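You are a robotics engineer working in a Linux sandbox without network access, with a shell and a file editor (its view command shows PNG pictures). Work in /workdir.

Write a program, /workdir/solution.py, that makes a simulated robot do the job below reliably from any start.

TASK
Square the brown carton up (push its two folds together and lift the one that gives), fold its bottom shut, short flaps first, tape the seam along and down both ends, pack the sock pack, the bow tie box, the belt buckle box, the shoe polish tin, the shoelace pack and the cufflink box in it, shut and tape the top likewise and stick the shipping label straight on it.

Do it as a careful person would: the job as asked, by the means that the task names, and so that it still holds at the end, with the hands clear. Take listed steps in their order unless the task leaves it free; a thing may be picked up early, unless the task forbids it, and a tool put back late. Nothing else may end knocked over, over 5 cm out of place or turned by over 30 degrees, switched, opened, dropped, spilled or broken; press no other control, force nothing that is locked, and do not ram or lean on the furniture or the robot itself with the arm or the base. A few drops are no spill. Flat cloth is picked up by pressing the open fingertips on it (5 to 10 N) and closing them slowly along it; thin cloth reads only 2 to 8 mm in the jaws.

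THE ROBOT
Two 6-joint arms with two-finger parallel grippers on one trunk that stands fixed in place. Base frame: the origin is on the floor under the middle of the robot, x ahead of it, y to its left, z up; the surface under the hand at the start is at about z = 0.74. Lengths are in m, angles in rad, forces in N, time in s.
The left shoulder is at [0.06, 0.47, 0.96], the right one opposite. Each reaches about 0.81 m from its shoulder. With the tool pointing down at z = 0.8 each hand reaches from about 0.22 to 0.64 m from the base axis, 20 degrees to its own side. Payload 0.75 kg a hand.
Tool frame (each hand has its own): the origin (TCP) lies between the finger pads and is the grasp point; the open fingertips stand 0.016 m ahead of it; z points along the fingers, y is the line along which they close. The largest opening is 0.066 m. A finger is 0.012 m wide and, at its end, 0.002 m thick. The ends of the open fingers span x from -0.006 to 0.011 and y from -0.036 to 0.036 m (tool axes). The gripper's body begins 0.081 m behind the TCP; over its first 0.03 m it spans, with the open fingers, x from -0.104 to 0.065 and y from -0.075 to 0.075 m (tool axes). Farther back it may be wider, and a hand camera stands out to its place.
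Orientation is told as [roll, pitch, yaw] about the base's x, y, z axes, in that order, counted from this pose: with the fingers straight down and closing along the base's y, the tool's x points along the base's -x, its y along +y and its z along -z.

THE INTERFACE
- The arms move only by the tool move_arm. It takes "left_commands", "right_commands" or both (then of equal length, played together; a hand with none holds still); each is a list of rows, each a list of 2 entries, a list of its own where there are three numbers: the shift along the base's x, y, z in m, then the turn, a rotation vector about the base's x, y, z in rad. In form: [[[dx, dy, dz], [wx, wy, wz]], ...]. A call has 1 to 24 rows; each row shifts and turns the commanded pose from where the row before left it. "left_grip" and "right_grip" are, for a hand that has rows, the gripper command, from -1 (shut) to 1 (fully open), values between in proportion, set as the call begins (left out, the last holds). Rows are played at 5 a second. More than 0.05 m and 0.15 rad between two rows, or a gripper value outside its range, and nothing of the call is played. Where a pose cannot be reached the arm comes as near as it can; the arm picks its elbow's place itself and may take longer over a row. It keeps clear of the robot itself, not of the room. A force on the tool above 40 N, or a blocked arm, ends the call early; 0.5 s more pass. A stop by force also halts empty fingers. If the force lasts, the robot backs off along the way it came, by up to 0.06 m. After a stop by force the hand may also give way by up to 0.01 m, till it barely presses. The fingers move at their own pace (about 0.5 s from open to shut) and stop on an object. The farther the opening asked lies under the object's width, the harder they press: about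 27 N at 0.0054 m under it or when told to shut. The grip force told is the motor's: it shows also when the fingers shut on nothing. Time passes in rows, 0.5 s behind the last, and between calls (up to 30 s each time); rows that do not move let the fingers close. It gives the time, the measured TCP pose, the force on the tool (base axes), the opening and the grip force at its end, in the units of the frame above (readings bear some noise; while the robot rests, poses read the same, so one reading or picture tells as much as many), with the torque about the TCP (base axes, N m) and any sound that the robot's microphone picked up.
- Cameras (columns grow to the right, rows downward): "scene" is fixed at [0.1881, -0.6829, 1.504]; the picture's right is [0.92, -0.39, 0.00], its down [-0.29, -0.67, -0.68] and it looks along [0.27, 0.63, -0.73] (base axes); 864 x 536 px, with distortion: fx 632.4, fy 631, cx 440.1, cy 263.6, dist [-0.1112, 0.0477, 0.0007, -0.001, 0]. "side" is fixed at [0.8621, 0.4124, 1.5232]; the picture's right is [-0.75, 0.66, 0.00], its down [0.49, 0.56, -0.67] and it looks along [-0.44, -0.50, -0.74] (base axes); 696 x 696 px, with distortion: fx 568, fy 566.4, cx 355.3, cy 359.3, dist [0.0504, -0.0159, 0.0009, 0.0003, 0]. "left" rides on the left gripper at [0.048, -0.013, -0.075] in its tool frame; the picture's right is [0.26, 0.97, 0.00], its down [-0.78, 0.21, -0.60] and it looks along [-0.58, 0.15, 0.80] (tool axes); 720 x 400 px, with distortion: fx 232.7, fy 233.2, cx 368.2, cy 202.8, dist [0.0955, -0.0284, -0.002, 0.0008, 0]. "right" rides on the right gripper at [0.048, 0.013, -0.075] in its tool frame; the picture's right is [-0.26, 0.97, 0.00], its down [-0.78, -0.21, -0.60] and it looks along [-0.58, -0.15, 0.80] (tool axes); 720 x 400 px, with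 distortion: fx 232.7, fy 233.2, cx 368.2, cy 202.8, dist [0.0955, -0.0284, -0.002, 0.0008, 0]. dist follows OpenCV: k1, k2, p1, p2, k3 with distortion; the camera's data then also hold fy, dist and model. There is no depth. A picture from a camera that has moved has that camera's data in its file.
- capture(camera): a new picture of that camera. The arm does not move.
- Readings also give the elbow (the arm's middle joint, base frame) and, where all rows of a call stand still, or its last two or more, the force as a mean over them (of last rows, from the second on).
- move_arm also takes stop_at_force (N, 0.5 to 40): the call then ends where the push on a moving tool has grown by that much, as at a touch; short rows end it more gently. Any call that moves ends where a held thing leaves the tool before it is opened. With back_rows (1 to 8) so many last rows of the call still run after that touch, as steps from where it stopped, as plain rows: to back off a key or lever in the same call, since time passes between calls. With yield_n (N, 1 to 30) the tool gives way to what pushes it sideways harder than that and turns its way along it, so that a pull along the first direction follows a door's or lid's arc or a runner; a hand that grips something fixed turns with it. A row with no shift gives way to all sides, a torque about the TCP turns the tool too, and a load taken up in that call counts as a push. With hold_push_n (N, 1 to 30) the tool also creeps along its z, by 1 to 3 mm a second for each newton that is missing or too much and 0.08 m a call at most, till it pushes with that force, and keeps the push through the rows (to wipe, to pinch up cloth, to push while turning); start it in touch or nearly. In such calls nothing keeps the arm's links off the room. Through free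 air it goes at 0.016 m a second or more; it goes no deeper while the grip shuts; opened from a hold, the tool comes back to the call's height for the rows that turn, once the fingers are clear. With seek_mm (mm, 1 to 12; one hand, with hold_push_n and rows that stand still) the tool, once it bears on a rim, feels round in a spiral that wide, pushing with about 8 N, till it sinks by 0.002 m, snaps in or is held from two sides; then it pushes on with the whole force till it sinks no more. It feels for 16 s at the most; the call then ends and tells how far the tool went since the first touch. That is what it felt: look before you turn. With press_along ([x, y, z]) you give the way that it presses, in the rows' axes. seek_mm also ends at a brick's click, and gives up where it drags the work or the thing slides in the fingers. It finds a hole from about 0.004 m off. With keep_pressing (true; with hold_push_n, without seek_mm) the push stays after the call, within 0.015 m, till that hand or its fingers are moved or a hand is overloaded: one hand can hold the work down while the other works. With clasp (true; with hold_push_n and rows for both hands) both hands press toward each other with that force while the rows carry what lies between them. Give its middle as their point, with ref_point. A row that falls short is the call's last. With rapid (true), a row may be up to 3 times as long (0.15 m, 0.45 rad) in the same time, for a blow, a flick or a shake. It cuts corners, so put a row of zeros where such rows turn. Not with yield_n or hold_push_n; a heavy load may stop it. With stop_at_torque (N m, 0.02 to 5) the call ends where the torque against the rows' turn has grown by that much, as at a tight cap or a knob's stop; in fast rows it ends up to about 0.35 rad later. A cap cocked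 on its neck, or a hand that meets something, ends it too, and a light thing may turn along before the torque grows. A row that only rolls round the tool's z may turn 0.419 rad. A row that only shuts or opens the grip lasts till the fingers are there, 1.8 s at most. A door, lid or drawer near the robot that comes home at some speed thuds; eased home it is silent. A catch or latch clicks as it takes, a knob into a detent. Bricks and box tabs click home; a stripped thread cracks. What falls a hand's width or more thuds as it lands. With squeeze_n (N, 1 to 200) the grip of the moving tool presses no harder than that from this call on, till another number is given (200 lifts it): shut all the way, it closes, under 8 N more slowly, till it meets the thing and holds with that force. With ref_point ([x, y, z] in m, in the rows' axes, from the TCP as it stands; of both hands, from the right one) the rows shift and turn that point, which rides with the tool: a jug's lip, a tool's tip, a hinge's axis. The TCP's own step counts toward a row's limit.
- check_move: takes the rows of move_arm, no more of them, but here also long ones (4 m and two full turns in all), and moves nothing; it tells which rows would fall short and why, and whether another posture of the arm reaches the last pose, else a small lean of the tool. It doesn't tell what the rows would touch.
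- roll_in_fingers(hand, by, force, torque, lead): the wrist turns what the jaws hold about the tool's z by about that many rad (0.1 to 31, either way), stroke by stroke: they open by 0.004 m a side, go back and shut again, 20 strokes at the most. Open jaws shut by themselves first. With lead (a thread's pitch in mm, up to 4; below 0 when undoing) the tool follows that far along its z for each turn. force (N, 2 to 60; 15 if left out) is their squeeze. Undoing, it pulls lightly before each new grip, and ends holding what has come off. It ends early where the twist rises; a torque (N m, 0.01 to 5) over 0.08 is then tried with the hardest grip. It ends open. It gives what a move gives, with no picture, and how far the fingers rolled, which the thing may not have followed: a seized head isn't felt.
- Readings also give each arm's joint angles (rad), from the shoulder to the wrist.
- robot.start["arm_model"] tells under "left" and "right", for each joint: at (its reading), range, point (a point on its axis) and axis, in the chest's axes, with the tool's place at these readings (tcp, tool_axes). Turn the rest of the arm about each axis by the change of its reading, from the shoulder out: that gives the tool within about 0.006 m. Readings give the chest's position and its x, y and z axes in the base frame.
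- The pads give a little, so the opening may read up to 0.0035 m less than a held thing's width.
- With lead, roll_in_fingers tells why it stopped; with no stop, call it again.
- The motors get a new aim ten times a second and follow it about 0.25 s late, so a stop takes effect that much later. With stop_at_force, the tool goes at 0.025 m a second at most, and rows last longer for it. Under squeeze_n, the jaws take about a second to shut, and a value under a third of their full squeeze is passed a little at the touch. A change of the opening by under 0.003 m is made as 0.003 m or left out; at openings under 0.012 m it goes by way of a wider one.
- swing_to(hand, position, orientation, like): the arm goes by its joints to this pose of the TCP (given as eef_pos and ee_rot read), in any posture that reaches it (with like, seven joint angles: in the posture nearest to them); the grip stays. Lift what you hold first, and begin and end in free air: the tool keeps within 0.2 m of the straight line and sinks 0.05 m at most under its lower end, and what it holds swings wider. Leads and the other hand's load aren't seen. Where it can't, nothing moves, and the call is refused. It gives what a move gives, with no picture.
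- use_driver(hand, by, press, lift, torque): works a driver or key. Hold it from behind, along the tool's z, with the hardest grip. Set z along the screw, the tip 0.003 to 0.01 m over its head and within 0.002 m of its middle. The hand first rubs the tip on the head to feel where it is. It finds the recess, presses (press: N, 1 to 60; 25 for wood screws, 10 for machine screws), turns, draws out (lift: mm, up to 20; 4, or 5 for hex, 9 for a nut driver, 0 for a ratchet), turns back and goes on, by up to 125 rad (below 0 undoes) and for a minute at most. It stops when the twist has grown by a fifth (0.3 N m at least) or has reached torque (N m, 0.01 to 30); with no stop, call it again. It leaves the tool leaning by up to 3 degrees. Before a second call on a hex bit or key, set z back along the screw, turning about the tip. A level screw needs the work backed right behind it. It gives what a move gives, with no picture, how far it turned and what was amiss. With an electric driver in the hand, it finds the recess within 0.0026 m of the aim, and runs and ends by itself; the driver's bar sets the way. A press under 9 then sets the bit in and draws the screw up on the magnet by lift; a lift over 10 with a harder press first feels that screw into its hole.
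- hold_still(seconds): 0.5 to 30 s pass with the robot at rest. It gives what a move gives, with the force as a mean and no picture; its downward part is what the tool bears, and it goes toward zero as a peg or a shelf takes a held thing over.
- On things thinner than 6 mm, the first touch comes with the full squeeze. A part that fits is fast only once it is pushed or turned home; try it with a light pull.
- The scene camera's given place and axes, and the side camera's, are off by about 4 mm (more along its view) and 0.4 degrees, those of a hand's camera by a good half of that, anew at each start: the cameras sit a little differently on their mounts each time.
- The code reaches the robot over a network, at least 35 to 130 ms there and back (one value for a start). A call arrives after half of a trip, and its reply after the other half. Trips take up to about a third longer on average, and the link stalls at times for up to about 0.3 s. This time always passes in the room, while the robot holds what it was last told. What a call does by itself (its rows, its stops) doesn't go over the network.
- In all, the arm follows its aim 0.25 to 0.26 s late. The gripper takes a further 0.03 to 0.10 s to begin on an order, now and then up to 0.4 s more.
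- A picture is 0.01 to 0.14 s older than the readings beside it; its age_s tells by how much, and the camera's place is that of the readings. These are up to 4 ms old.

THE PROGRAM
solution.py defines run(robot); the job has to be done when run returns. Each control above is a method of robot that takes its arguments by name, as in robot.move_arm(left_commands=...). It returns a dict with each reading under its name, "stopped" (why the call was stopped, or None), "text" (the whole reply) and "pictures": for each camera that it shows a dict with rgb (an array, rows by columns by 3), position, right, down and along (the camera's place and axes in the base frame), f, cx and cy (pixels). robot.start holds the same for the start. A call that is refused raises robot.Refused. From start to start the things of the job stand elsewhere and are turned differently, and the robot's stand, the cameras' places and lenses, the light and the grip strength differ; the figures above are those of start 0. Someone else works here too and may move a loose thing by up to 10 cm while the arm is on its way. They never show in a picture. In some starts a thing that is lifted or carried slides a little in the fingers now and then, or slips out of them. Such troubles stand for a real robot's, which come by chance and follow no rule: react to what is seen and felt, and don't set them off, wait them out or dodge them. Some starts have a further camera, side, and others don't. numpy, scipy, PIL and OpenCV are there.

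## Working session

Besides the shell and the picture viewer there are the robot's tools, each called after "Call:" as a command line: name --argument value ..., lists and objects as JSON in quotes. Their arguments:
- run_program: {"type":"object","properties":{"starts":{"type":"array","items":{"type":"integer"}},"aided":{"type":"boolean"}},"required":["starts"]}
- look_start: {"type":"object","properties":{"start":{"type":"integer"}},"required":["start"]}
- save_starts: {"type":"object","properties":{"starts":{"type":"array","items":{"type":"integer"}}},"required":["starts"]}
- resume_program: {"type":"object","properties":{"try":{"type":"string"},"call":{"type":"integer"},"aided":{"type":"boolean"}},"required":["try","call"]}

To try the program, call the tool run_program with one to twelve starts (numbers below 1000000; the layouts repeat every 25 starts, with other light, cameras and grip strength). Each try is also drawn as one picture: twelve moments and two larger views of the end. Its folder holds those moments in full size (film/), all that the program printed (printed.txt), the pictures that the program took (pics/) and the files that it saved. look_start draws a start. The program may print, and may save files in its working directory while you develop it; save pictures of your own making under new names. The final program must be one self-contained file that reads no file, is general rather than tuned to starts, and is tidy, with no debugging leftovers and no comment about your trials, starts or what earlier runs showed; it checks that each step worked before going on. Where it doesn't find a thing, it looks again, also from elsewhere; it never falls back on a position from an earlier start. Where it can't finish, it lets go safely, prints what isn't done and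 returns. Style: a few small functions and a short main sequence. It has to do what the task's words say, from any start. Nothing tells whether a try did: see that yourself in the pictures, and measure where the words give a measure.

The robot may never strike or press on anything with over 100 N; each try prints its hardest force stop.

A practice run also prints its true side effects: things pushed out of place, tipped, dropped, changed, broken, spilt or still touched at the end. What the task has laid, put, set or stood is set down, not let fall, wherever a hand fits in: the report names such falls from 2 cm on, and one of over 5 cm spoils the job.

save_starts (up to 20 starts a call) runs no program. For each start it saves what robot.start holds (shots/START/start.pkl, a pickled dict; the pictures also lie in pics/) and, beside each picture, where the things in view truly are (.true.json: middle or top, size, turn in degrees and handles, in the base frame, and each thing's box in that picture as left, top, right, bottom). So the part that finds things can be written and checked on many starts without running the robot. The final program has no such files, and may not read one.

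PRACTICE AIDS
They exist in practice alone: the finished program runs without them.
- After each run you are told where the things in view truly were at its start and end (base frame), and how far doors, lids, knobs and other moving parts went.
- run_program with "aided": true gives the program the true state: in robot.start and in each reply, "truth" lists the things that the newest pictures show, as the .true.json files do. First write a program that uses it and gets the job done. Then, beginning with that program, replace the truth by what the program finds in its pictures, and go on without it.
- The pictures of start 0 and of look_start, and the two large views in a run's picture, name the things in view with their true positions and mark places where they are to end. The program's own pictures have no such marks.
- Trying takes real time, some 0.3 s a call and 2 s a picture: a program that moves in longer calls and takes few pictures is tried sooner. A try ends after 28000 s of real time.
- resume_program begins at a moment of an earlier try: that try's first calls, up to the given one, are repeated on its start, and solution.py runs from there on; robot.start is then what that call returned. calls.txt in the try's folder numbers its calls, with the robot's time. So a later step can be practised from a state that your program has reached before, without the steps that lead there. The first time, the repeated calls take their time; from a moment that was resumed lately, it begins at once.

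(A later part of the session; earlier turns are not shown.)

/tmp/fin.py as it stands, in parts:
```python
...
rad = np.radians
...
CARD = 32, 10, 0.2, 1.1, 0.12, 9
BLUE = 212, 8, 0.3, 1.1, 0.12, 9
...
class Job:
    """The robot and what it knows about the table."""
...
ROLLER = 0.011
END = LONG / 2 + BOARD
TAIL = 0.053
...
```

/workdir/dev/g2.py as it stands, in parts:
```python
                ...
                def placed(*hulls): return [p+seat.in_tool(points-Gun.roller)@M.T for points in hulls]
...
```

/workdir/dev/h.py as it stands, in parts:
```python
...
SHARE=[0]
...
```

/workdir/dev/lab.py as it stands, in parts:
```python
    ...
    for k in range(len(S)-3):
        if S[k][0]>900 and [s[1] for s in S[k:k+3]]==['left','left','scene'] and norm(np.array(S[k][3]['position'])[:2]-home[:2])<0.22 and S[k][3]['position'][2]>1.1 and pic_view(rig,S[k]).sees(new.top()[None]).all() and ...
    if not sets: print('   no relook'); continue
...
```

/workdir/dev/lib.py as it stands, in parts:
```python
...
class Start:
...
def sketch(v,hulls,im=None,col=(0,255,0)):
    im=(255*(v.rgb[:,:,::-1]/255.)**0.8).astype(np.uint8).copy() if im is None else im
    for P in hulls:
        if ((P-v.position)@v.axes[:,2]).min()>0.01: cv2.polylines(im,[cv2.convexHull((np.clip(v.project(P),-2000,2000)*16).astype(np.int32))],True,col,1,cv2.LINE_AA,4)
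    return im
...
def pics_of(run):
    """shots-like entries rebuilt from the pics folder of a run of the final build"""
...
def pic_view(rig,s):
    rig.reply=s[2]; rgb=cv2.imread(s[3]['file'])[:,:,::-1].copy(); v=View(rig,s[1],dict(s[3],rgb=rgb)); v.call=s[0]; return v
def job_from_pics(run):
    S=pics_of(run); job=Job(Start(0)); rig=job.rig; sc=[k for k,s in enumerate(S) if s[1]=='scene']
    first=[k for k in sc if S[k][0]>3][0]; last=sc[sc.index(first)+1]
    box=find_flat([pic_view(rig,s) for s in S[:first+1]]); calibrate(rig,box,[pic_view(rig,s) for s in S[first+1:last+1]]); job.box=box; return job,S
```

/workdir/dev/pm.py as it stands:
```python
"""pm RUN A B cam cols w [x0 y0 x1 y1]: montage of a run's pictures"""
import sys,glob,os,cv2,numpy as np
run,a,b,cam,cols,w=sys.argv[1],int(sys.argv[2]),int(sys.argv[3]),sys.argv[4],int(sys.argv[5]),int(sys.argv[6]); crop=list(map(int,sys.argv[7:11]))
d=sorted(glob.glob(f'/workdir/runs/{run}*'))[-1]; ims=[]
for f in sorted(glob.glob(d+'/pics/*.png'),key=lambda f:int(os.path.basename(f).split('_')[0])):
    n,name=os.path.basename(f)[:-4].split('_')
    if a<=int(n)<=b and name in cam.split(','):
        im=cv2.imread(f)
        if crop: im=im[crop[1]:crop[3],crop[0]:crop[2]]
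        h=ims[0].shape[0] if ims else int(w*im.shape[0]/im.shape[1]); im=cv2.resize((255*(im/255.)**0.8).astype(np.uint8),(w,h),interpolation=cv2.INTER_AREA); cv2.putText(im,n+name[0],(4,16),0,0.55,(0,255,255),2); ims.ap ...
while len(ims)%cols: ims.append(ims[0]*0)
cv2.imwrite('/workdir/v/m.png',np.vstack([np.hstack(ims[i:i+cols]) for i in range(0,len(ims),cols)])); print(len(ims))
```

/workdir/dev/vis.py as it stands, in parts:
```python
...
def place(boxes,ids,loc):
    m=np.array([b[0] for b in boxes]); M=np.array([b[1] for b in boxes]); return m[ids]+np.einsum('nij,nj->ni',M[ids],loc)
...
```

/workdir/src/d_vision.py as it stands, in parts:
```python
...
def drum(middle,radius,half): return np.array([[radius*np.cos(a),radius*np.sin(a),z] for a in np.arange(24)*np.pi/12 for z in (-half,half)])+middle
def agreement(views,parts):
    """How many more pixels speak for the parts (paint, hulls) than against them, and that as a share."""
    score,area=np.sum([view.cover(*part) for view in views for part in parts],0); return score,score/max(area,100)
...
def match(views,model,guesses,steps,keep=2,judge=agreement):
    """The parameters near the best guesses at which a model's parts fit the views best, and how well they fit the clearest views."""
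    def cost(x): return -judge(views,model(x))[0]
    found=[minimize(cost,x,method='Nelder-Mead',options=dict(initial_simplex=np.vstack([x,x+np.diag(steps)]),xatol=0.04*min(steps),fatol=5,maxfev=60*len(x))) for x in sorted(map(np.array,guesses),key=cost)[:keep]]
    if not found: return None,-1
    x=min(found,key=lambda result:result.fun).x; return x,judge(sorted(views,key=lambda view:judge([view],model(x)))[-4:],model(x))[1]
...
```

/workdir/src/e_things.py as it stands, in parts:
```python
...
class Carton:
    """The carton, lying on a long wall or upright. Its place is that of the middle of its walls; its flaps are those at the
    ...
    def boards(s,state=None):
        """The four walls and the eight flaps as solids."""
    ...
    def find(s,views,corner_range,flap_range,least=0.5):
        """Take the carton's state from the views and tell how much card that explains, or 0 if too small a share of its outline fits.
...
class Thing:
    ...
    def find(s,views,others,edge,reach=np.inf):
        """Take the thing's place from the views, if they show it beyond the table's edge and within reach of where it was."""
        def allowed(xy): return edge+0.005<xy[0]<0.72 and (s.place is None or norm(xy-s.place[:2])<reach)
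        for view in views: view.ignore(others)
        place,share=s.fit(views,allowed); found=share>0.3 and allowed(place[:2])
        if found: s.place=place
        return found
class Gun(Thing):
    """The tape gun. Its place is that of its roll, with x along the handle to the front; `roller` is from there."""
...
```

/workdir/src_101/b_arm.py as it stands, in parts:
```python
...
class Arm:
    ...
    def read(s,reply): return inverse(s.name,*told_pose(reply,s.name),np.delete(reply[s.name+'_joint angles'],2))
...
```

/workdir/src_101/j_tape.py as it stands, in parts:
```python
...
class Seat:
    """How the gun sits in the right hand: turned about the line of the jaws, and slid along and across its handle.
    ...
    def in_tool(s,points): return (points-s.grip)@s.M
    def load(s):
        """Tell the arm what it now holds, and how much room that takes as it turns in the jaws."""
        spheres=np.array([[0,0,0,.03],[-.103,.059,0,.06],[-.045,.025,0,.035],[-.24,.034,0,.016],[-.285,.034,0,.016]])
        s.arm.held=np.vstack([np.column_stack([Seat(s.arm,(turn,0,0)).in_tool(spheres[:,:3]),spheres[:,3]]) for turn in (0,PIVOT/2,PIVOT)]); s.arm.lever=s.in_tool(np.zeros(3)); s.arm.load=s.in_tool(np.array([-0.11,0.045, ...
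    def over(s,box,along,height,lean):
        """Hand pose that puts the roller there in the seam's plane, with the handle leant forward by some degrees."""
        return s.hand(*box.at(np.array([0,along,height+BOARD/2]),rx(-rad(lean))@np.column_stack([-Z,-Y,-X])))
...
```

View /workdir/v/m.png

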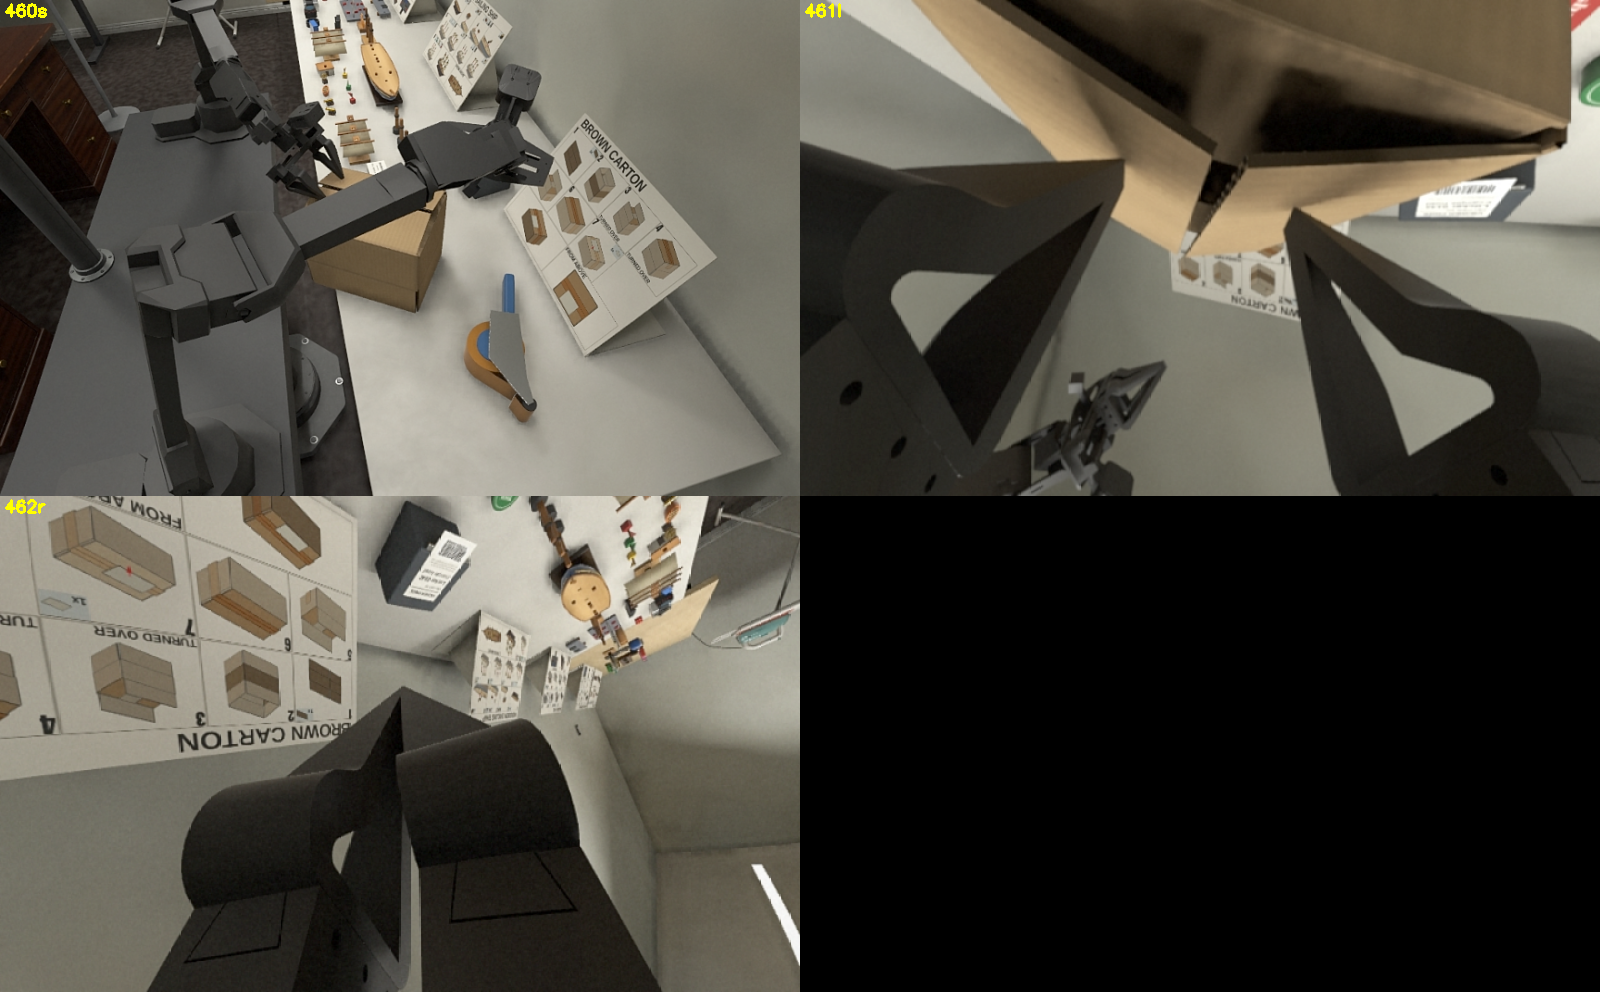

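```bash
cd /workdir && for f in $(grep -l 'left the tool' runs/*/log.txt); do echo "== $f"; grep -B2 'left the tool' $f | cut -c1-230 | head -12; done | tail -150; cat /tmp/lab101.txt | tail -12;  tail -12 /tmp/lab096.txt
```

```text
== runs/023_start24/log.txt
  @@ up handle in tool [0.122 0.041 0.05 ] centre [0.032 0.012 0.043] w 0.0272 27.4 F [3.1, 0.8, -14.9] []
66 r at [ 0.452 -0.317  0.894] err [0 2 8] rot [ 15 -19   5] F [0.1, 0.8, 2.1] w 0.0 q [ 0.28  0.52  2.55 -0.32 -1.53  2.02]
   !! ['stopped in row 5 (right hand): the held thing left the tool; the commanded pose is now the measured one']
== runs/076_start0/log.txt
## 985 roll_up True 0s
986 m l at [ 0.304 -0.021  0.925] err [-6  1 -1] rot [ 1 -6 -9] push [0. 0. 0.] w 0.066 q [ 1.26  0.39  1.7  -0.88  0.57  1.31] F [-0.1, 1.9, -1.2]
   !! 986 ['heard: snap, thud', 'stopped in row 4 (right hand): the held thing left the tool; the commanded pose is now the measured one']
== runs/078_start0/log.txt
437 m r at [ 0.439 -0.51   0.765] err [ 0  1 -1] rot [-5  9  8] push [0. 0. 0.] w 0.0219 q [-0.21  0.4   2.45  2.57  0.32  0.27] F [-6.2, 1.0, 3.5]
438 m r at [ 0.442 -0.512  0.828] err [  3  -1 -18] rot [-26  93  -3] push [0. 0. 0.] w 0.0 q [-0.26  0.25  2.58  2.62  0.58  0.2 ] F [-0.7, -1.1, 0.2]
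   !! 438 ['stopped in row 5 (right hand): the held thing left the tool; the commanded pose is now the measured one']
== runs/081_start27/log.txt
227 m l at [ 0.438 -0.035  0.766] err [-1  1  1] rot [11  1 -6] push [0. 0. 0.] w 0.0523 q [ 0.77  1.12  0.83  0.62  1.04 -1.41] F [-4.0, 4.1, 0.5]
228 m l at [ 0.436 -0.035  0.837] err [0 0 0] rot [0 0 0] push [0. 0. 0.] w 0.0 q [ 0.77  0.99  0.84  0.59  1.13 -1.33] F [-7.6, 6.6, 0.4]
   !! 228 ['stopped in row 5 (left hand): the held thing left the tool; the commanded pose is now the measured one']
== runs/082_start69/log.txt
377 m r at [ 0.441 -0.613  0.765] err [ 0 -1 -1] rot [-1  1 -4] push [0. 0. 0.] w 0.0218 q [-0.53  0.45  2.29  1.89  0.37  0.66] F [-6.2, 1.7, 3.5]
378 m r at [ 0.441 -0.613  0.852] err [0 0 0] rot [0 0 0] push [0. 0. 0.] w 0.0 q [-0.64  0.28  2.44  2.08  0.72  0.43] F [1.1, 1.2, 0.0]
   !! 378 ['stopped in row 7 (right hand): the held thing left the tool; the commanded pose is now the measured one']
--
463 m r at [ 0.459 -0.575  0.886] err [18 38 30] rot [ -34 -105  180] push [0. 0. 0.] w 0.0221 q [-0.59  0.24  2.43  1.99  0.86  0.42] F [0.4, -0.9, 1.4]
464 m r at [ 0.441 -0.611  0.859] err [0 0 0] rot [0 0 0] push [0. 0. 0.] w 0.0 q [-0.65  0.27  2.46  2.09  0.78  0.41] F [-0.5, 0.2, 1.0]
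   !! 464 ['stopped in row 2 (right hand): the held thing left the tool; the commanded pose is now the measured one']
== runs/083_start55/log.txt
98 m l at [0.303 0.052 0.78 ] err [0 0 0] rot [-1 -6 -8] push [0. 0. 0.] w 0.0482 q [ 0.94  0.57  1.79  0.52  0.54 -1.22] F [3.0, -4.0, -0.1]
99 m l at [0.301 0.052 0.853] err [0 0 0] rot [0 0 0] push [0. 0. 0.] w 0.0 q [ 0.94  0.42  1.75  0.4   0.71 -1.07] F [-0.4, -0.6, 0.9]
   !! 99 ['stopped in row 5 (left hand): the held thing left the tool; the commanded pose is now the measured one']
--
864 m l at [0.348 0.167 0.771] err [ 1 -1 -1] rot [-5 -2 -5] push [0. 0. 0.] w 0.0643 q [ 0.74  0.76  1.45  0.13  1.31 -2.76] F [7.9, -7.6, -6.8]
865 m l at [0.347 0.169 0.771] err [0 0 0] rot [0 0 0] push [0. 0. 0.] w 0.0458 q [ 0.74  0.76  1.46  0.13  1.31 -2.76] F [-2.1, 1.9, 0.5]
   !! 865 ['stopped in row 5 (left hand): the held thing left the tool; the commanded pose is now the measured one']
== runs/085_start90/log.txt
## 657 take 0.4188790204786391 belt buckle box 1s
658 m l at [0.418 0.194 0.856] err [0 0 0] rot [0 0 0] push [0. 0. 0.] w 0.0 q [ 0.54  0.4   1.73  0.32  0.91 -1.44] F [-1.9, 1.3, 0.8]
   !! 658 ['stopped in row 4 (left hand): the held thing left the tool; the commanded pose is now the measured one']
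== runs/085_start99/log.txt
## 995 take 0.4188790204786391 sock pack 0s
996 m l at [0.284 0.172 0.851] err [0 0 0] rot [0 0 0] push [0. 0. 0.] w 0.0 q [ 0.68  0.24  2.07  0.57  0.87 -1.8 ] F [-0.4, -0.7, 0.8]
   !! 996 ['stopped in row 1 (left hand): the held thing left the tool; the commanded pose is now the measured one']
== runs/086_start53/log.txt
763 m l at [0.3   0.181 0.772] err [0 2 0] rot [5 0 1] push [0. 0. 0.] w 0.0432 q [ 1.    0.62  1.75 -0.23  1.13  2.73] F [5.0, -6.6, 0.5]
764 m l at [0.297 0.179 0.845] err [0 0 0] rot [0 0 0] push [0. 0. 0.] w 0.0 q [ 1.    0.46  1.72 -0.21  1.31  2.69] F [1.4, -1.2, -0.9]
   !! 764 ['stopped in row 5 (left hand): the held thing left the tool; the commanded pose is now the measured one']
== runs/086_start56/log.txt
744 m l at [0.313 0.144 0.779] err [-1  1 -1] rot [3 4 3] push [0. 0. 0.] w 0.0518 q [ 1.12  0.51  1.96 -0.74  0.7   1.84] F [0.9, -3.7, 4.1]
745 m l at [0.313 0.146 0.841] err [0 0 0] rot [0 0 0] push [0. 0. 0.] w 0.0 q [ 1.12  0.36  1.94 -0.63  0.85  1.7 ] F [-2.4, 3.6, -0.4]
   !! 745 ['stopped in row 5 (left hand): the held thing left the tool; the commanded pose is now the measured one']
== runs/086_start59/log.txt
1145 m r at [ 0.54  -0.702  0.765] err [ 1  0 -1] rot [-10   3   4] push [0. 0. 0.] w 0.0218 q [-0.52  0.67  1.79  1.29  0.22  1.57] F [-6.2, 2.0, 4.1]
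1146 m r at [ 0.542 -0.701  0.84 ] err [0 0 0] rot [0 0 0] push [0. 0. 0.] w 0.0 q [-0.56  0.52  1.97  2.25  0.44  0.6 ] F [-2.9, 1.4, -0.3]
   !! 1146 ['stopped in row 6 (right hand): the held thing left the tool; the commanded pose is now the measured one']
--
1234 m r at [ 0.434 -0.401  1.291] err [-2  0  0] rot [-4 -3 -4] push [0. 0. 0.] w 0.0218 q [-0.3  -0.35  1.89  1.67  1.14  0.4 ] F [8.4, -2.3, 1.1]
1235 m r at [ 0.538 -0.559  1.132] err [0 0 0] rot [0 0 0] push [0. 0. 0.] w 0.0 q [-0.48 -0.02  1.98  1.85  0.88  0.55] F [1.3, -0.1, -1.9]
   !! 1235 ['heard: thud, thud', 'stopped in row 8 (right hand): the held thing left the tool; the commanded pose is now the measured one']
== runs/086_start98/log.txt
758 m l at [0.444 0.223 0.767] err [0 0 2] rot [ 2 -1  2] push [0. 0. 0.] w 0.0522 q [ 0.69  0.88  1.26 -0.31  1.4   2.53] F [6.0, -4.8, -0.5]
759 m l at [0.442 0.224 0.838] err [0 0 0] rot [0 0 0] push [0. 0. 0.] w 0.0 q [ 0.69  0.75  1.24 -0.3   1.55  2.49] F [1.6, -1.2, 0.7]
   !! 759 ['stopped in row 5 (left hand): the held thing left the tool; the commanded pose is now the measured one']
== runs/088_start59/log.txt
#g 1151 (array([ 41, -22,  42]), 81.0, 73) 0.0218
1152 m r at [ 0.531 -0.546  1.16 ] err [0 0 0] rot [0 0 0] push [0. 0. 0.] w 0.0 q [-0.45 -0.07  2.03  1.99  0.88  0.51] F [0.3, 0.0, -0.8]
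   !! 1152 ['heard: thud', 'stopped in row 8 (right hand): the held thing left the tool; the commanded pose is now the measured one']
== runs/089_start201/log.txt
chest axes: [[1.0, 0.0, 0.0], [0.0, 1.0, 0.0], [0.0, 0.0, 1.0]]
heard: thud
stopped in row 6 (right hand): the held thing left the tool; the commanded pose is now the measured one
== runs/091_start121/log.txt
381 m r at [ 0.388 -0.505  0.766] err [0 1 0] rot [3 5 1] push [0. 0. 0.] w 0.022 q [-0.01  0.36  2.6  -2.89  0.48 -0.06] F [-2.4, 3.0, 3.3]
382 m r at [ 0.39  -0.507  0.84 ] err [0 0 0] rot [0 0 0] push [0. 0. 0.] w 0.0 q [ 0.04  0.18  2.76 -2.86  0.78 -0.03] F [0.4, 1.0, 5.2]
   !! 382 ['stopped in row 6 (right hand): the held thing left the tool; the commanded pose is now the measured one']
--
719 m l at [0.29  0.203 0.772] err [0 2 0] rot [ 4 -1  7] push [0. 0. 0.] w 0.049 q [ 1.1   0.4   2.2  -0.82  0.57  1.98] F [-1.0, 1.0, 3.9]
720 m l at [0.292 0.202 0.831] err [0 0 0] rot [0 0 0] push [0. 0. 0.] w 0.0 q [ 1.1   0.24  2.18 -0.67  0.71  1.8 ] F [1.4, -0.3, 0.2]
   !! 720 ['stopped in row 5 (left hand): the held thing left the tool; the commanded pose is now the measured one']
== runs/095_start1007/log.txt
88 m l at [0.394 0.071 0.769] err [0 1 1] rot [ 9 -2  0] push [0. 0. 0.] w 0.0489 q [ 0.75  0.73  1.51  0.5   0.8  -1.5 ] F [4.3, -2.4, 0.4]
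89 m l at [0.393 0.072 0.824] err [0 0 0] rot [0 0 0] push [0. 0. 0.] w 0.0 q [ 0.75  0.62  1.51  0.45  0.91 -1.42] F [-3.1, 3.1, 1.2]
   !! 89 ['stopped in row 4 (left hand): the held thing left the tool; the commanded pose is now the measured one']
--
776 m l at [0.396 0.169 0.766] err [1 0 0] rot [ 4 -1  3] push [0. 0. 0.] w 0.0659 q [ 0.82  0.86  1.27 -0.21  1.42  2.74] F [-2.0, -0.2, -5.0]
777 m l at [0.396 0.17  0.768] err [0 0 0] rot [0 0 0] push [0. 0. 0.] w 0.054 q [ 0.82  0.86  1.27 -0.21  1.42  2.74] F [-5.4, 5.0, 0.7]
   !! 777 ['stopped in row 3 (left hand): the held thing left the tool; the commanded pose is now the measured one']
== runs/095_start1012/log.txt
442 m r at [ 0.561 -0.454  1.106] err [167 444 116] rot [-1173   -65  1483] push [0. 0. 0.] w 0.0224 q [-0.31  0.08  1.93  1.81  0.95  1.07] F [0.4, -0.6, -1.0]
443 m r at [ 0.563 -0.638  1.093] err [0 0 0] rot [0 0 0] push [0. 0. 0.] w 0.0 q [-0.57  0.12  1.97  2.19  0.77  1.17] F [0.3, 0.2, 2.6]
   !! 443 ['heard: thud', 'stopped in row 8 (right hand): the held thing left the tool; the commanded pose is now the measured one']
   no relook
101_start232 survey True True 0.95 0.95 [ 0.589  0.12  -0.013] diff mm/deg [0.2 0.5 0.3]
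    1160 (0, 0, 0) (True, np.float64(0.95), [1.2, 0.2, -0.5]) (True, np.float64(0.95), [1.0, 0.0, -1.0])
    1160 (0.07, 0.07, 0.3) (True, np.float64(0.95), [1.2, 0.3, -0.5]) (True, np.float64(0.95), [1.0, 0.0, -1.0])
    1160 (-0.07, 0.07, -0.4) (True, np.float64(0.95), [1.2, 0.3, -0.5]) (True, np.float64(0.95), [1.0, 0.0, -1.0])
    1160 (0, -0.1, 0) (True, np.float64(0.95), [1.2, 0.3, -0.5]) (True, np.float64(0.95), [1.0, 0.0, -1.0])
101_start233 survey True True 0.97 0.97 [0.589 0.122 0.005] diff mm/deg [-0.   0.2  0.1]
    1062 (0, 0, 0) (True, np.float64(0.97), [1.1, 0.1, 0.2]) (True, np.float64(0.97), [1.1, 0.1, -0.3])
    1062 (0.07, 0.07, 0.3) (True, np.float64(0.97), [1.1, 0.2, -0.1]) (True, np.float64(0.97), [1.2, 0.1, -0.3])
    1062 (-0.07, 0.07, -0.4) (True, np.float64(0.97), [1.1, 0.2, -0.1]) (True, np.float64(0.97), [1.2, 0.1, -0.3])
    1062 (0, -0.1, 0) (True, np.float64(0.97), [1.1, 0.2, -0.1]) (True, np.float64(0.97), [1.2, 0.1, -0.3])
101_start234 survey True True 0.97 0.97 [ 0.638 -0.086  0.076] diff mm/deg [-0.5  0.   0. ]
096_start210 survey True True 0.84 0.84 [0.669 0.157 0.08 ] diff mm/deg [-0.4  0.3  0.4]
   no relook
096_start211 survey True True 0.97 0.97 [0.637 0.175 0.001] diff mm/deg [0.1 0.1 0.1]
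    1021 (0, 0, 0) (True, np.float64(0.97), [-1.2, 0.4, -0.4]) (True, np.float64(0.97), [-1.0, 0.3, -0.9])
    1021 (0.07, 0.07, 0.3) (True, np.float64(0.97), [-1.2, 0.7, -0.6]) (True, np.float64(0.97), [-0.8, 0.4, -0.8])
    1021 (-0.07, 0.07, -0.4) (True, np.float64(0.97), [-1.2, 0.7, -0.6]) (True, np.float64(0.97), [-0.8, 0.4, -0.8])
    1021 (0, -0.1, 0) (True, np.float64(0.97), [-1.2, 0.7, -0.6]) (True, np.float64(0.97), [-0.8, 0.4, -0.8])
096_start212 survey True True 0.92 0.92 [ 0.609  0.134 -0.011] diff mm/deg [-0.   0.1 -0. ]
    1123 (0, 0, 0) (True, np.float64(0.92), [1.3, -0.1, -0.1]) (True, np.float64(0.92), [1.5, -0.2, -0.5])
    1123 (0.07, 0.07, 0.3) (True, np.float64(0.92), [1.3, -0.1, -0.2]) (True, np.float64(0.92), [1.5, -0.2, -0.5])
    1123 (-0.07, 0.07, -0.4) (True, np.float64(0.92), [1.3, -0.1, -0.2]) (True, np.float64(0.92), [1.5, -0.2, -0.5])
    1123 (0, -0.1, 0) (True, np.float64(0.92), [1.3, -0.1, -0.2]) (True, np.float64(0.92), [1.5, -0.2, -0.5])
```

```bash
cd /workdir; ls runs/101_start231/pics | grep png | sed -n '/^4[3-6]/p' | tr '\n' ' '; python3 dev/pm.py 101_start231 440 460 scene,left,right 2 800; sed -i 's/ and abs(S\[k\]\[3\]\[.position.\]\[2\]-new.top()\[2\]-0.32)<0.012/ and S[k][3]["position"][2]-new.top()[2]>0.25/; s/<0.22 and S/<0.3 and S/' dev/lab.py; (python3 dev/lab.py 101_start227 101_start226 101_start228 101_start229 101_start234 101_start235 > /tmp/lab101.txt 2>&1 &) ; (python3 dev/lab.py 096_start202 096_start203 096_start204 096_start206 096_start210 096_start213 > /tmp/lab096.txt 2>&1 &)
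```

```text
430_right.png 434_right.png 435_scene.png 444_scene.png 445_left.png 2
```

View /workdir/v/m.png

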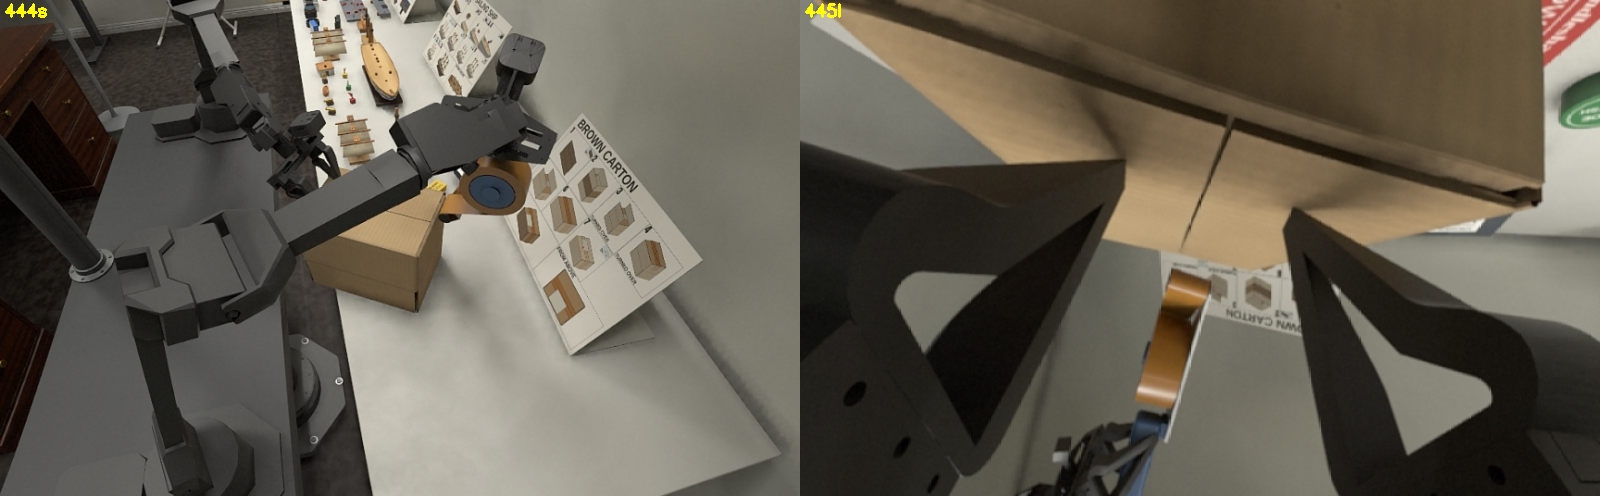

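```bash
cd /workdir && cat > /tmp/g231.py <<'E'
exec(open('/workdir/dev/lib.py').read())
job,S=job_from_pics('101_start231'); rig=job.rig
print([(s[0],s[1]) for s in S if 385<s[0]<470])
pickle.dump((rig.left.errors,rig.right.errors,rig.scene_errors),open('/tmp/j231.pkl','wb'))
E
python3 /tmp/g231.py; cat /tmp/lab101.txt /tmp/lab096.txt
```

```text
[(386, 'right'), (406, 'left'), (408, 'left'), (413, 'right'), (415, 'right'), (418, 'scene'), (428, 'scene'), (429, 'left'), (430, 'right'), (434, 'right'), (435, 'scene'), (444, 'scene'), (445, 'left')]
```

```bash
cd /workdir && cat > /tmp/g231b.py <<'E'
exec(open('/workdir/dev/lib.py').read())
S=pics_of('101_start231'); job=Job(Start(0)); rig=job.rig
rig.left.errors,rig.right.errors,rig.scene_errors=pickle.load(open('/tmp/j231.pkl','rb'))
V=lambda *n:[pic_view(rig,s) for s in S if s[0] in n]
box=Carton([0.383,-0.076,rad(56.5)],True,False); box.flaps[:]=[60,90,60,90]
print(box.find(V(406,408,413,415,418),2,30),SHARE[0],box.place,deg(box.place[2]),box.flaps)
box.flaps[:]=90
for n in ((428,429,430),(444,445)):
    b=copy.deepcopy(box); print(b.find(V(*n),0.1,0.1),SHARE[0],b.place,deg(b.place[2]))
views=V(444,445); seat=Seat(rig.right); p,M=seat.over(box,-END-0.03,0.03,-8); print(p)
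web=np.vstack([drum(Gun.roller,ROLLER+0.001,0.024),drum([0.04,-0.035,0.029],0.001,0.024)])
def model(slip):
    seat=Seat(rig.right,slip); placed=[p+seat.in_tool(points-Gun.roller)@M.T for points in (Gun.handle,Gun.roll,web)]; return [(BLUE,placed[:1]),(CARD,placed[1:])]
slip,sh=match(views,model,[(turn,0,0.004) for turn in np.arange(-0.2,0.6,0.1)],[0.05,0.003,0.003]); print(slip,sh,agreement(views[1:],model(slip)))
ims=[]
for v in views:
    im=sketch(v,map(corners,box.boards())); im=sketch(v,[h for _,hs in model(slip) for h in hs],im,(255,0,255)); ims.append(im)
a=cv2.resize(ims[0][20:340,300:640],None,fx=2.5,fy=2.5); b=cv2.resize(ims[1][80:400,240:520],None,fx=2.5,fy=2.5); cv2.imwrite('/workdir/v/m.png',np.hstack([a,b]))
for h in (-0.02,-TAIL): print(Seat(rig.right,slip).over(box,-END-0.03,h,-8)[0])
E
python3 /tmp/g231b.py; cat /tmp/lab101.txt /tmp/lab096.txt
```

```text
132790.73 0.7832699619771863 [ 0.383 -0.075  0.971] 55.6522284937546 [53.27  89.365 52.626 90.   ]
118206.25 0.7085427135678392 [ 0.377 -0.078  1.004] 57.51977600962987
0 0.42727272727272725 [ 0.383 -0.075  0.971] 55.6522284937546
[ 0.56  -0.193  1.145]
[ 0.093 -0.003  0.001] 0.49652863 (np.float32(3484.322), np.float32(0.7161713))
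[ 0.56  -0.195  1.098]
[ 0.56  -0.195  1.065]
101_start227 survey True True 0.81 0.81 [ 0.592  0.042 -0.118] diff mm/deg [-0.4 -0.2  0.5]
    1139 (0, 0, 0) (True, np.float64(0.81), [-70.3, 100.6, 65.8]) (True, np.float64(0.81), [1.1, -0.9, -1.5])
    1139 (0.07, 0.07, 0.3) (True, np.float64(0.81), [0.4, -0.9, -1.4]) (True, np.float64(0.81), [1.0, -0.8, -1.7])
    1139 (-0.07, 0.07, -0.4) (True, np.float64(0.81), [-70.6, 100.0, 65.7]) (True, np.float64(0.81), [1.0, -0.8, -1.7])
    1139 (0, -0.1, 0) (True, np.float64(0.81), [0.4, -0.9, -1.4]) (True, np.float64(0.81), [1.0, -0.8, -1.7])
096_start202 survey True True 0.84 0.84 [0.592 0.042 6.167] diff mm/deg [-0.8  0.1 -0.5]
    1110 (0, 0, 0) (True, np.float64(0.84), [-0.4, -0.7, -0.4]) (True, np.float64(0.84), [-0.2, -0.6, -0.8])
    1110 (0.07, 0.07, 0.3) (True, np.float64(0.84), [-0.3, -0.7, -0.4]) (True, np.float64(0.84), [-0.2, -0.6, -0.8])
    1110 (-0.07, 0.07, -0.4) (True, np.float64(0.84), [-0.3, -0.7, -0.4]) (True, np.float64(0.84), [-0.2, -0.6, -0.8])
    1110 (0, -0.1, 0) (True, np.float64(0.84), [-0.3, -0.7, -0.4]) (True, np.float64(0.84), [-0.2, -0.6, -0.8])
```

View /workdir/v/m.png

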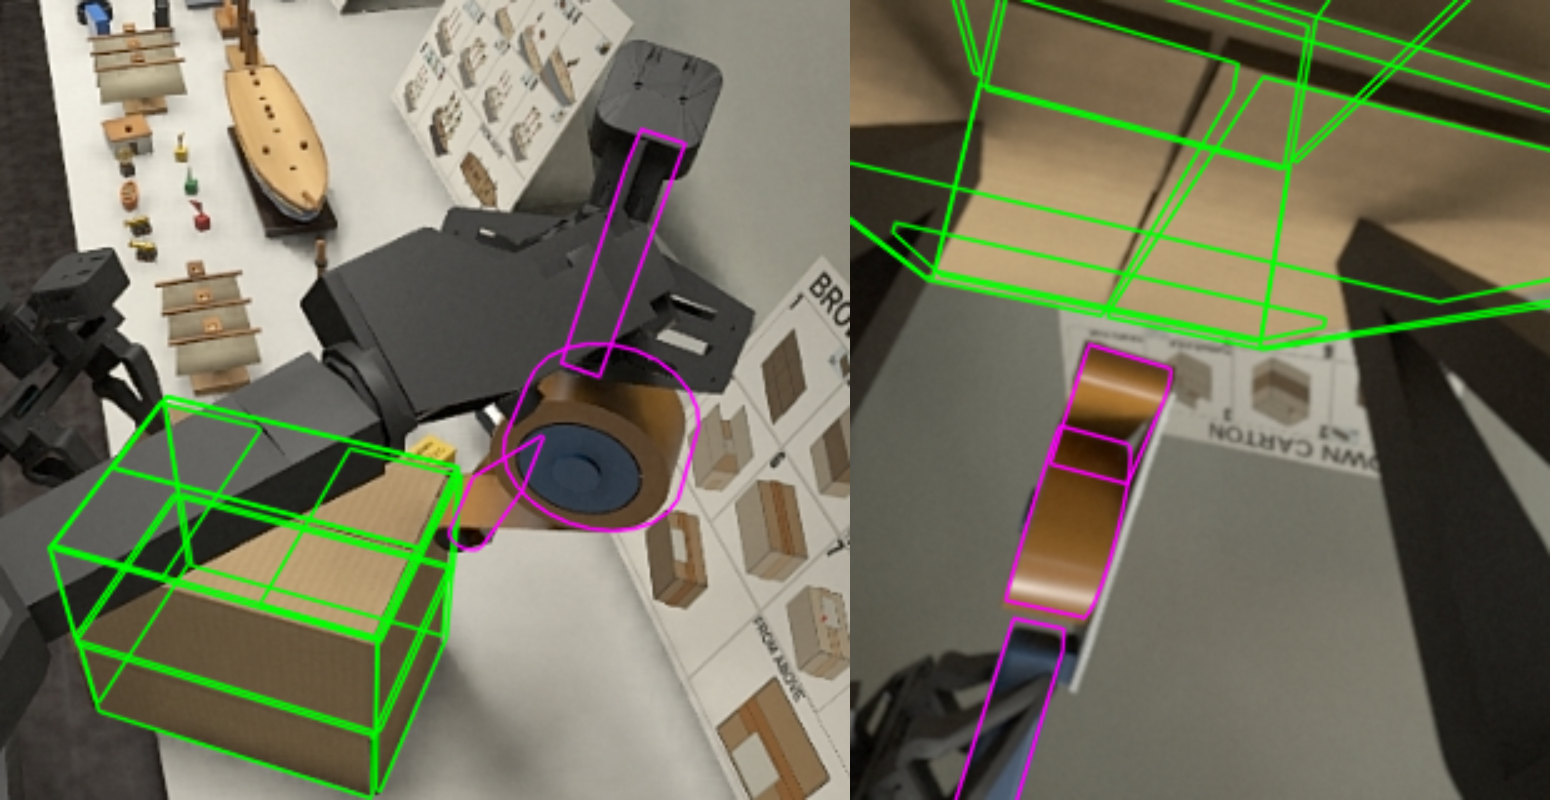

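```bash
cd /workdir && cat /tmp/lab101.txt /tmp/lab096.txt | cut -c1-170 | sed 's/np.float64//g'; python3 dev/pm.py 101_start231 505 545 scene,right 3 600; cat src/c_plan.py
```

```text
101_start227 survey True True 0.81 0.81 [ 0.592  0.042 -0.118] diff mm/deg [-0.4 -0.2  0.5]
    1139 (0, 0, 0) (True, (0.81), [-70.3, 100.6, 65.8]) (True, (0.81), [1.1, -0.9, -1.5])
    1139 (0.07, 0.07, 0.3) (True, (0.81), [0.4, -0.9, -1.4]) (True, (0.81), [1.0, -0.8, -1.7])
    1139 (-0.07, 0.07, -0.4) (True, (0.81), [-70.6, 100.0, 65.7]) (True, (0.81), [1.0, -0.8, -1.7])
    1139 (0, -0.1, 0) (True, (0.81), [0.4, -0.9, -1.4]) (True, (0.81), [1.0, -0.8, -1.7])
101_start226 survey True True 0.94 0.94 [0.649 0.138 0.138] diff mm/deg [-0.1  0.3  0.3]
    1290 (0, 0, 0) (True, (0.94), [0.9, 0.7, -0.6]) (True, (0.94), [1.1, 0.7, -0.6])
    1290 (0.07, 0.07, 0.3) (True, (0.94), [0.9, 0.7, -0.6]) (True, (0.94), [1.1, 0.7, -0.6])
    1290 (-0.07, 0.07, -0.4) (True, (0.94), [0.9, 0.7, -0.6]) (True, (0.94), [1.1, 0.7, -0.6])
    1290 (0, -0.1, 0) (True, (0.94), [0.9, 0.7, -0.6]) (True, (0.94), [1.1, 0.7, -0.6])
101_start228 survey True True 0.91 0.91 [0.624 0.098 0.166] diff mm/deg [-0.   0.2 -0.1]
    1285 (0, 0, 0) (True, (0.91), [0.0, -0.5, 0.1]) (True, (0.91), [-0.3, -0.7, -0.1])
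    1285 (0.07, 0.07, 0.3) (True, (0.91), [-0.2, -0.6, 0.2]) (True, (0.91), [-0.2, -0.7, -0.1])
    1285 (-0.07, 0.07, -0.4) (True, (0.91), [-0.2, -0.6, 0.2]) (True, (0.91), [-0.2, -0.7, -0.1])
    1285 (0, -0.1, 0) (True, (0.91), [-0.2, -0.6, 0.2]) (True, (0.91), [-0.2, -0.7, -0.1])
096_start202 survey True True 0.84 0.84 [0.592 0.042 6.167] diff mm/deg [-0.8  0.1 -0.5]
    1110 (0, 0, 0) (True, (0.84), [-0.4, -0.7, -0.4]) (True, (0.84), [-0.2, -0.6, -0.8])
    1110 (0.07, 0.07, 0.3) (True, (0.84), [-0.3, -0.7, -0.4]) (True, (0.84), [-0.2, -0.6, -0.8])
    1110 (-0.07, 0.07, -0.4) (True, (0.84), [-0.3, -0.7, -0.4]) (True, (0.84), [-0.2, -0.6, -0.8])
    1110 (0, -0.1, 0) (True, (0.84), [-0.3, -0.7, -0.4]) (True, (0.84), [-0.2, -0.6, -0.8])
096_start203 survey True True 0.93 0.93 [0.629 0.092 0.158] diff mm/deg [-0.3 -0.1  0.1]
    1095 (0, 0, 0) (True, (0.93), [1.7, 0.7, 0.1]) (True, (0.93), [1.5, 0.5, -0.2])
    1095 (0.07, 0.07, 0.3) (True, (0.93), [1.6, 0.9, -0.1]) (True, (0.93), [1.6, 0.4, -0.2])
    1095 (-0.07, 0.07, -0.4) (True, (0.93), [1.6, 0.9, -0.1]) (True, (0.93), [1.6, 0.4, -0.2])
    1095 (0, -0.1, 0) (True, (0.93), [1.6, 0.9, -0.1]) (True, (0.93), [1.6, 0.4, -0.2])
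096_start204 survey True True 0.96 0.96 [0.633 0.116 0.254] diff mm/deg [-0.2  0.7  0.4]
    1157 (0, 0, 0) (True, (0.96), [0.3, -2.2, 0.3]) (True, (0.96), [0.1, -2.1, -0.1])
    1157 (0.07, 0.07, 0.3) (True, (0.96), [0.2, -2.1, 0.2]) (True, (0.96), [-0.1, -2.3, 0.2])
    1157 (-0.07, 0.07, -0.4) (True, (0.96), [0.2, -2.1, 0.2]) (True, (0.96), [-0.1, -2.3, 0.2])
    1157 (0, -0.1, 0) (True, (0.96), [0.2, -2.1, 0.2]) (True, (0.96), [-0.1, -2.3, 0.2])
096_start206 survey True True 0.79 0.79 [0.68  0.141 0.16 ] diff mm/deg [-0.3  0.2  0.4]
    1113 (0, 0, 0) (True, (0.79), [0.5, -1.9, -0.6]) (True, (0.79), [0.8, -1.9, -0.6])
18
SECTION='Ways through free air'
NOTE='Spheres (x, y, z, radius) that cover a finger and the rest of the hand, in tool axes.'
FINGER=np.array([[.002,.002,.012,.005],[.001,.005,-.002,.010],[0,.008,-.02,.016],[.012,.011,-.043,.016],[-.012,.011,-.043,.016],[0,.01,-.065,.021]])
PALM=np.array([[0,y,-.086,.023] for y in (-.058,-.03,0,.03,.058)]+[[0,0,-.115,.04],[0,.03,-.115,.028],[0,-.03,-.115,.028],[0,0,-.16,.035],[0,0,-.2,.042],[-.094,0,-.112,.033],[-.055,0,-.125,.02],[.055,0,-.08,.016],[.04,0,-.095,.016]])
FINGERTIPS=np.array([[x,y,0.016] for x in (-0.004,0.007) for y in (-0.002,0.002)]); TIP=FINGERTIPS.mean(0)
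NOTE="The layer of things on the table and what stands behind it; the robot's deck and the axes of its shoulders."
ROOM=[block([-1,-2,0],[2,2,.82]),block([.69,-2,0],[2,2,1.06])]
TRUNK=stack([block([-.5,-.62,0],[.16,.62,.83])]+[block(shoulder(hand)-Z*0.13,shoulder(hand)) for hand in SIDE])
WRISTS=np.array([[0,0,1.5,*wrist] for wrist in [(0,1,0),(0,-1,0),(2,-1,-2),(2,1,-2),(-2,1,2),(-2,-1,2),(3,1,0),(-3,1,0),(2,1,2),(-2,1,-2)]])
def poke(point,normal,M):
    """Pose in which the shut fingertips, turned as M, touch a point of a face."""
    return point-M@TIP-normal*((FINGERTIPS-TIP)@M.T@normal).min(),M
def attitude(spin,across,along):
    """Axes of a hand that points down, spun by some degrees and slanted by two slopes."""
    return tool([across,along,-1],rz(rad(spin))@Y)
def raised(arm,pose,height):
    """A pose above the given one, leant towards the shoulder if the arm needs that."""
    axis=unit(np.cross(pose[0]-shoulder(arm.name),Z))
    for lean in np.arange(0,0.7,0.1):
        p,M=pose[0]+Z*height,rv(axis*lean)@pose[1]
        if norm(p-M[:,2]*WRIST-shoulder(arm.name))<0.58: break
    return p,M
def lift_off(rig,arm):
    """Take a hand that is not parked straight up from whatever it touches."""
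    arm.relax(); way=[rig.at(arm),raised(arm,rig.at(arm),0.05)]
    if not np.allclose(arm.q,PARK) and arm.can_track(way): rig.go(**{arm.name:way})
def body(arm,q,grip=None):
    """Spheres that cover the arm, its hand and what the hand holds."""
    p,M,points,_=chain(arm.name,q+arm.errors[:6]); finger=FINGER+[0,0.0165*((arm.grip if grip is None else grip)+1),0,0]
    hand=np.vstack([finger,finger*[1,-1,1,1],PALM,arm.held]); links=np.vstack([np.linspace(points[2],points[3],7)[:-1],np.linspace(points[2],points[0],7)[1:4]])
    return np.vstack([np.column_stack([p+hand[:,:3]@M.T,hand[:,3]]),np.column_stack([links,np.full(len(links),0.042)])])
def own_room(spheres):
    """How much farther a body keeps from the trunk than the robot insists on, and its hand from its own upper arm."""
    return min((gaps(spheres[:-3],TRUNK)-[0.012,0.118,0.118]).min(),apart(spheres[:-9],spheres[-3:]))
def room_for(arm,pose,stacked,grip):
    """How far the arm keeps from the solids at a pose, less a little if its elbow or wrist is nearly straight."""
    for near in WRISTS[:3]:
        try: q=arm.solve(pose,near)
        except Unreachable: continue
        spheres=body(arm,q,grip); return min(gaps(spheres,stacked).min(),2*own_room(spheres),0.012)-0.01*ramp(q[2],0.9,0.5)-0.01*ramp(abs(q[4]),0.5,0.1)
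    return -1
def join(start,goal,clear,chance):
    """Grow a random tree of clear joint moves from either end until the two meet."""
    trees=[[[start]],[[goal]]]; low=LOW+[1.6,.7,.55,.05,2.2 if min(start[4],goal[4])>0 else .05,.05]
    for k in range(1500):
        q=start+(goal-start)*chance.random()+chance.normal([0,-.25,0,0,0,0],np.array([.3,.35,.3,.5,.5,.5])*(1+k/300)); q=np.clip(q,low,HIGH-[1,.05,.3,.05,.05,.05])
        near=min(trees[k%2],key=lambda way:np.abs(way[-1]-q).sum()); q=near[-1]+(q-near[-1])*min(1,chance.uniform(0.15,1.5)/np.abs(q-near[-1]).max())
        if clear(near[-1],q):
            trees[k%2].append(near+[q]); far=min(trees[1-k%2],key=lambda way:np.abs(way[-1]-q).sum())
            if clear(q,far[-1]): return (near+[q]+far[::-1])[::1-2*(k%2)]
def shorten(way,clear):
    """Cut the corners of a way, wherever that leaves it clear."""
    for _ in range(2):
        rest=[q for a,b in zip(way,way[1:]) for q in ((a+b)/2,b)]; way=way[:1]
        while rest:
            k=next(k for k in reversed(range(len(rest))) if k==0 or clear(way[-1],rest[k])); way.append(rest[k]); rest=rest[k+1:]
    return way
def route(arm,goal,other,solids):
    """Corners of a joint path to the goal that keeps clear of the solids and of the other arm; a load goes the lowest of several.
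    Near an end each part of the arm may come as close to a solid as it is there, or failing that as close as any part is."""
    stacked=stack(ROOM+solids); them=body(other,other.q); chance=np.random.default_rng(0)
    def room(q):
        mine=body(arm,q); return np.r_[gaps(mine,stacked).min(pooled).ravel(),apart(mine,them)-0.015,own_room(mine)+0.015]
    def free(q): return (room(q)>=np.min([np.minimum(0.025,there-0.004+0.03*np.abs(q-end).max()) for end,there in ends],0)).all()
    def clear(a,b):
        n=int(np.abs((b-a)*[1,1,1,.5,.6,.35]).max()/0.035)+1
        return all(free(a+(b-a)*k/n) for k in sorted(range(1,n+1),key=lambda k:-(k&-k)))
    for pooled in ((),0):
        ends=[(q,room(q)) for q in (arm.q,goal)]
        if clear(arm.q,goal): return [goal]
        ways=[shorten(way,clear) for way in (join(arm.q,goal,clear,chance) for _ in range(4 if len(arm.held) else 1)) if way]
        if ways: return min(ways,key=lambda way:max(arm.pose(q)[0][2] for a,b in zip(way,way[1:]) for q in np.linspace(a,b,5)))[1:]
    raise Unreachable('there is no free way for the arm')
def posture(arm,poses,fits=lambda path:True):
    """Joints for the first of the poses from which all of them can be followed."""
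    seen=[]; paths=[]; trouble=Unreachable(f'the {arm.name} arm has no fit posture')
    for near in WRISTS:
        try:
            q=arm.solve(poses[0],near)
            if not any(np.allclose(q,other) for other in seen): seen.append(q); paths.append(np.array([q]+arm.track(poses[1:],q=q)))
        except Unreachable as why: trouble=why
    paths=[path for path in paths if fits(path) and min(own_room(body(arm,q,0)) for q in path)>-0.002]
    if not paths: raise trouble
    return min(paths,key=lambda path:np.abs(np.diff(path,axis=0)).sum()+0.3*np.abs(path[0]-arm.q).sum()+0.5*np.abs(path[:,3]).max())[0]
def travel(rig,arm,goal,solids,grip=None):
    """Bring an arm through free air to some joints, or to the start of a list of poses."""
    q=posture(arm,goal) if isinstance(goal,list) else goal; arm.relax()
    if grip is not None and grip!=arm.grip: rig.grip(arm,grip)
    for _ in range(4):
        if np.allclose(arm.q,q) or all(rig.slew(arm,corner) for corner in route(arm,q,rig.other(arm),solids)): return
    raise Unreachable(f'the {arm.name} arm is held up on its way')
```

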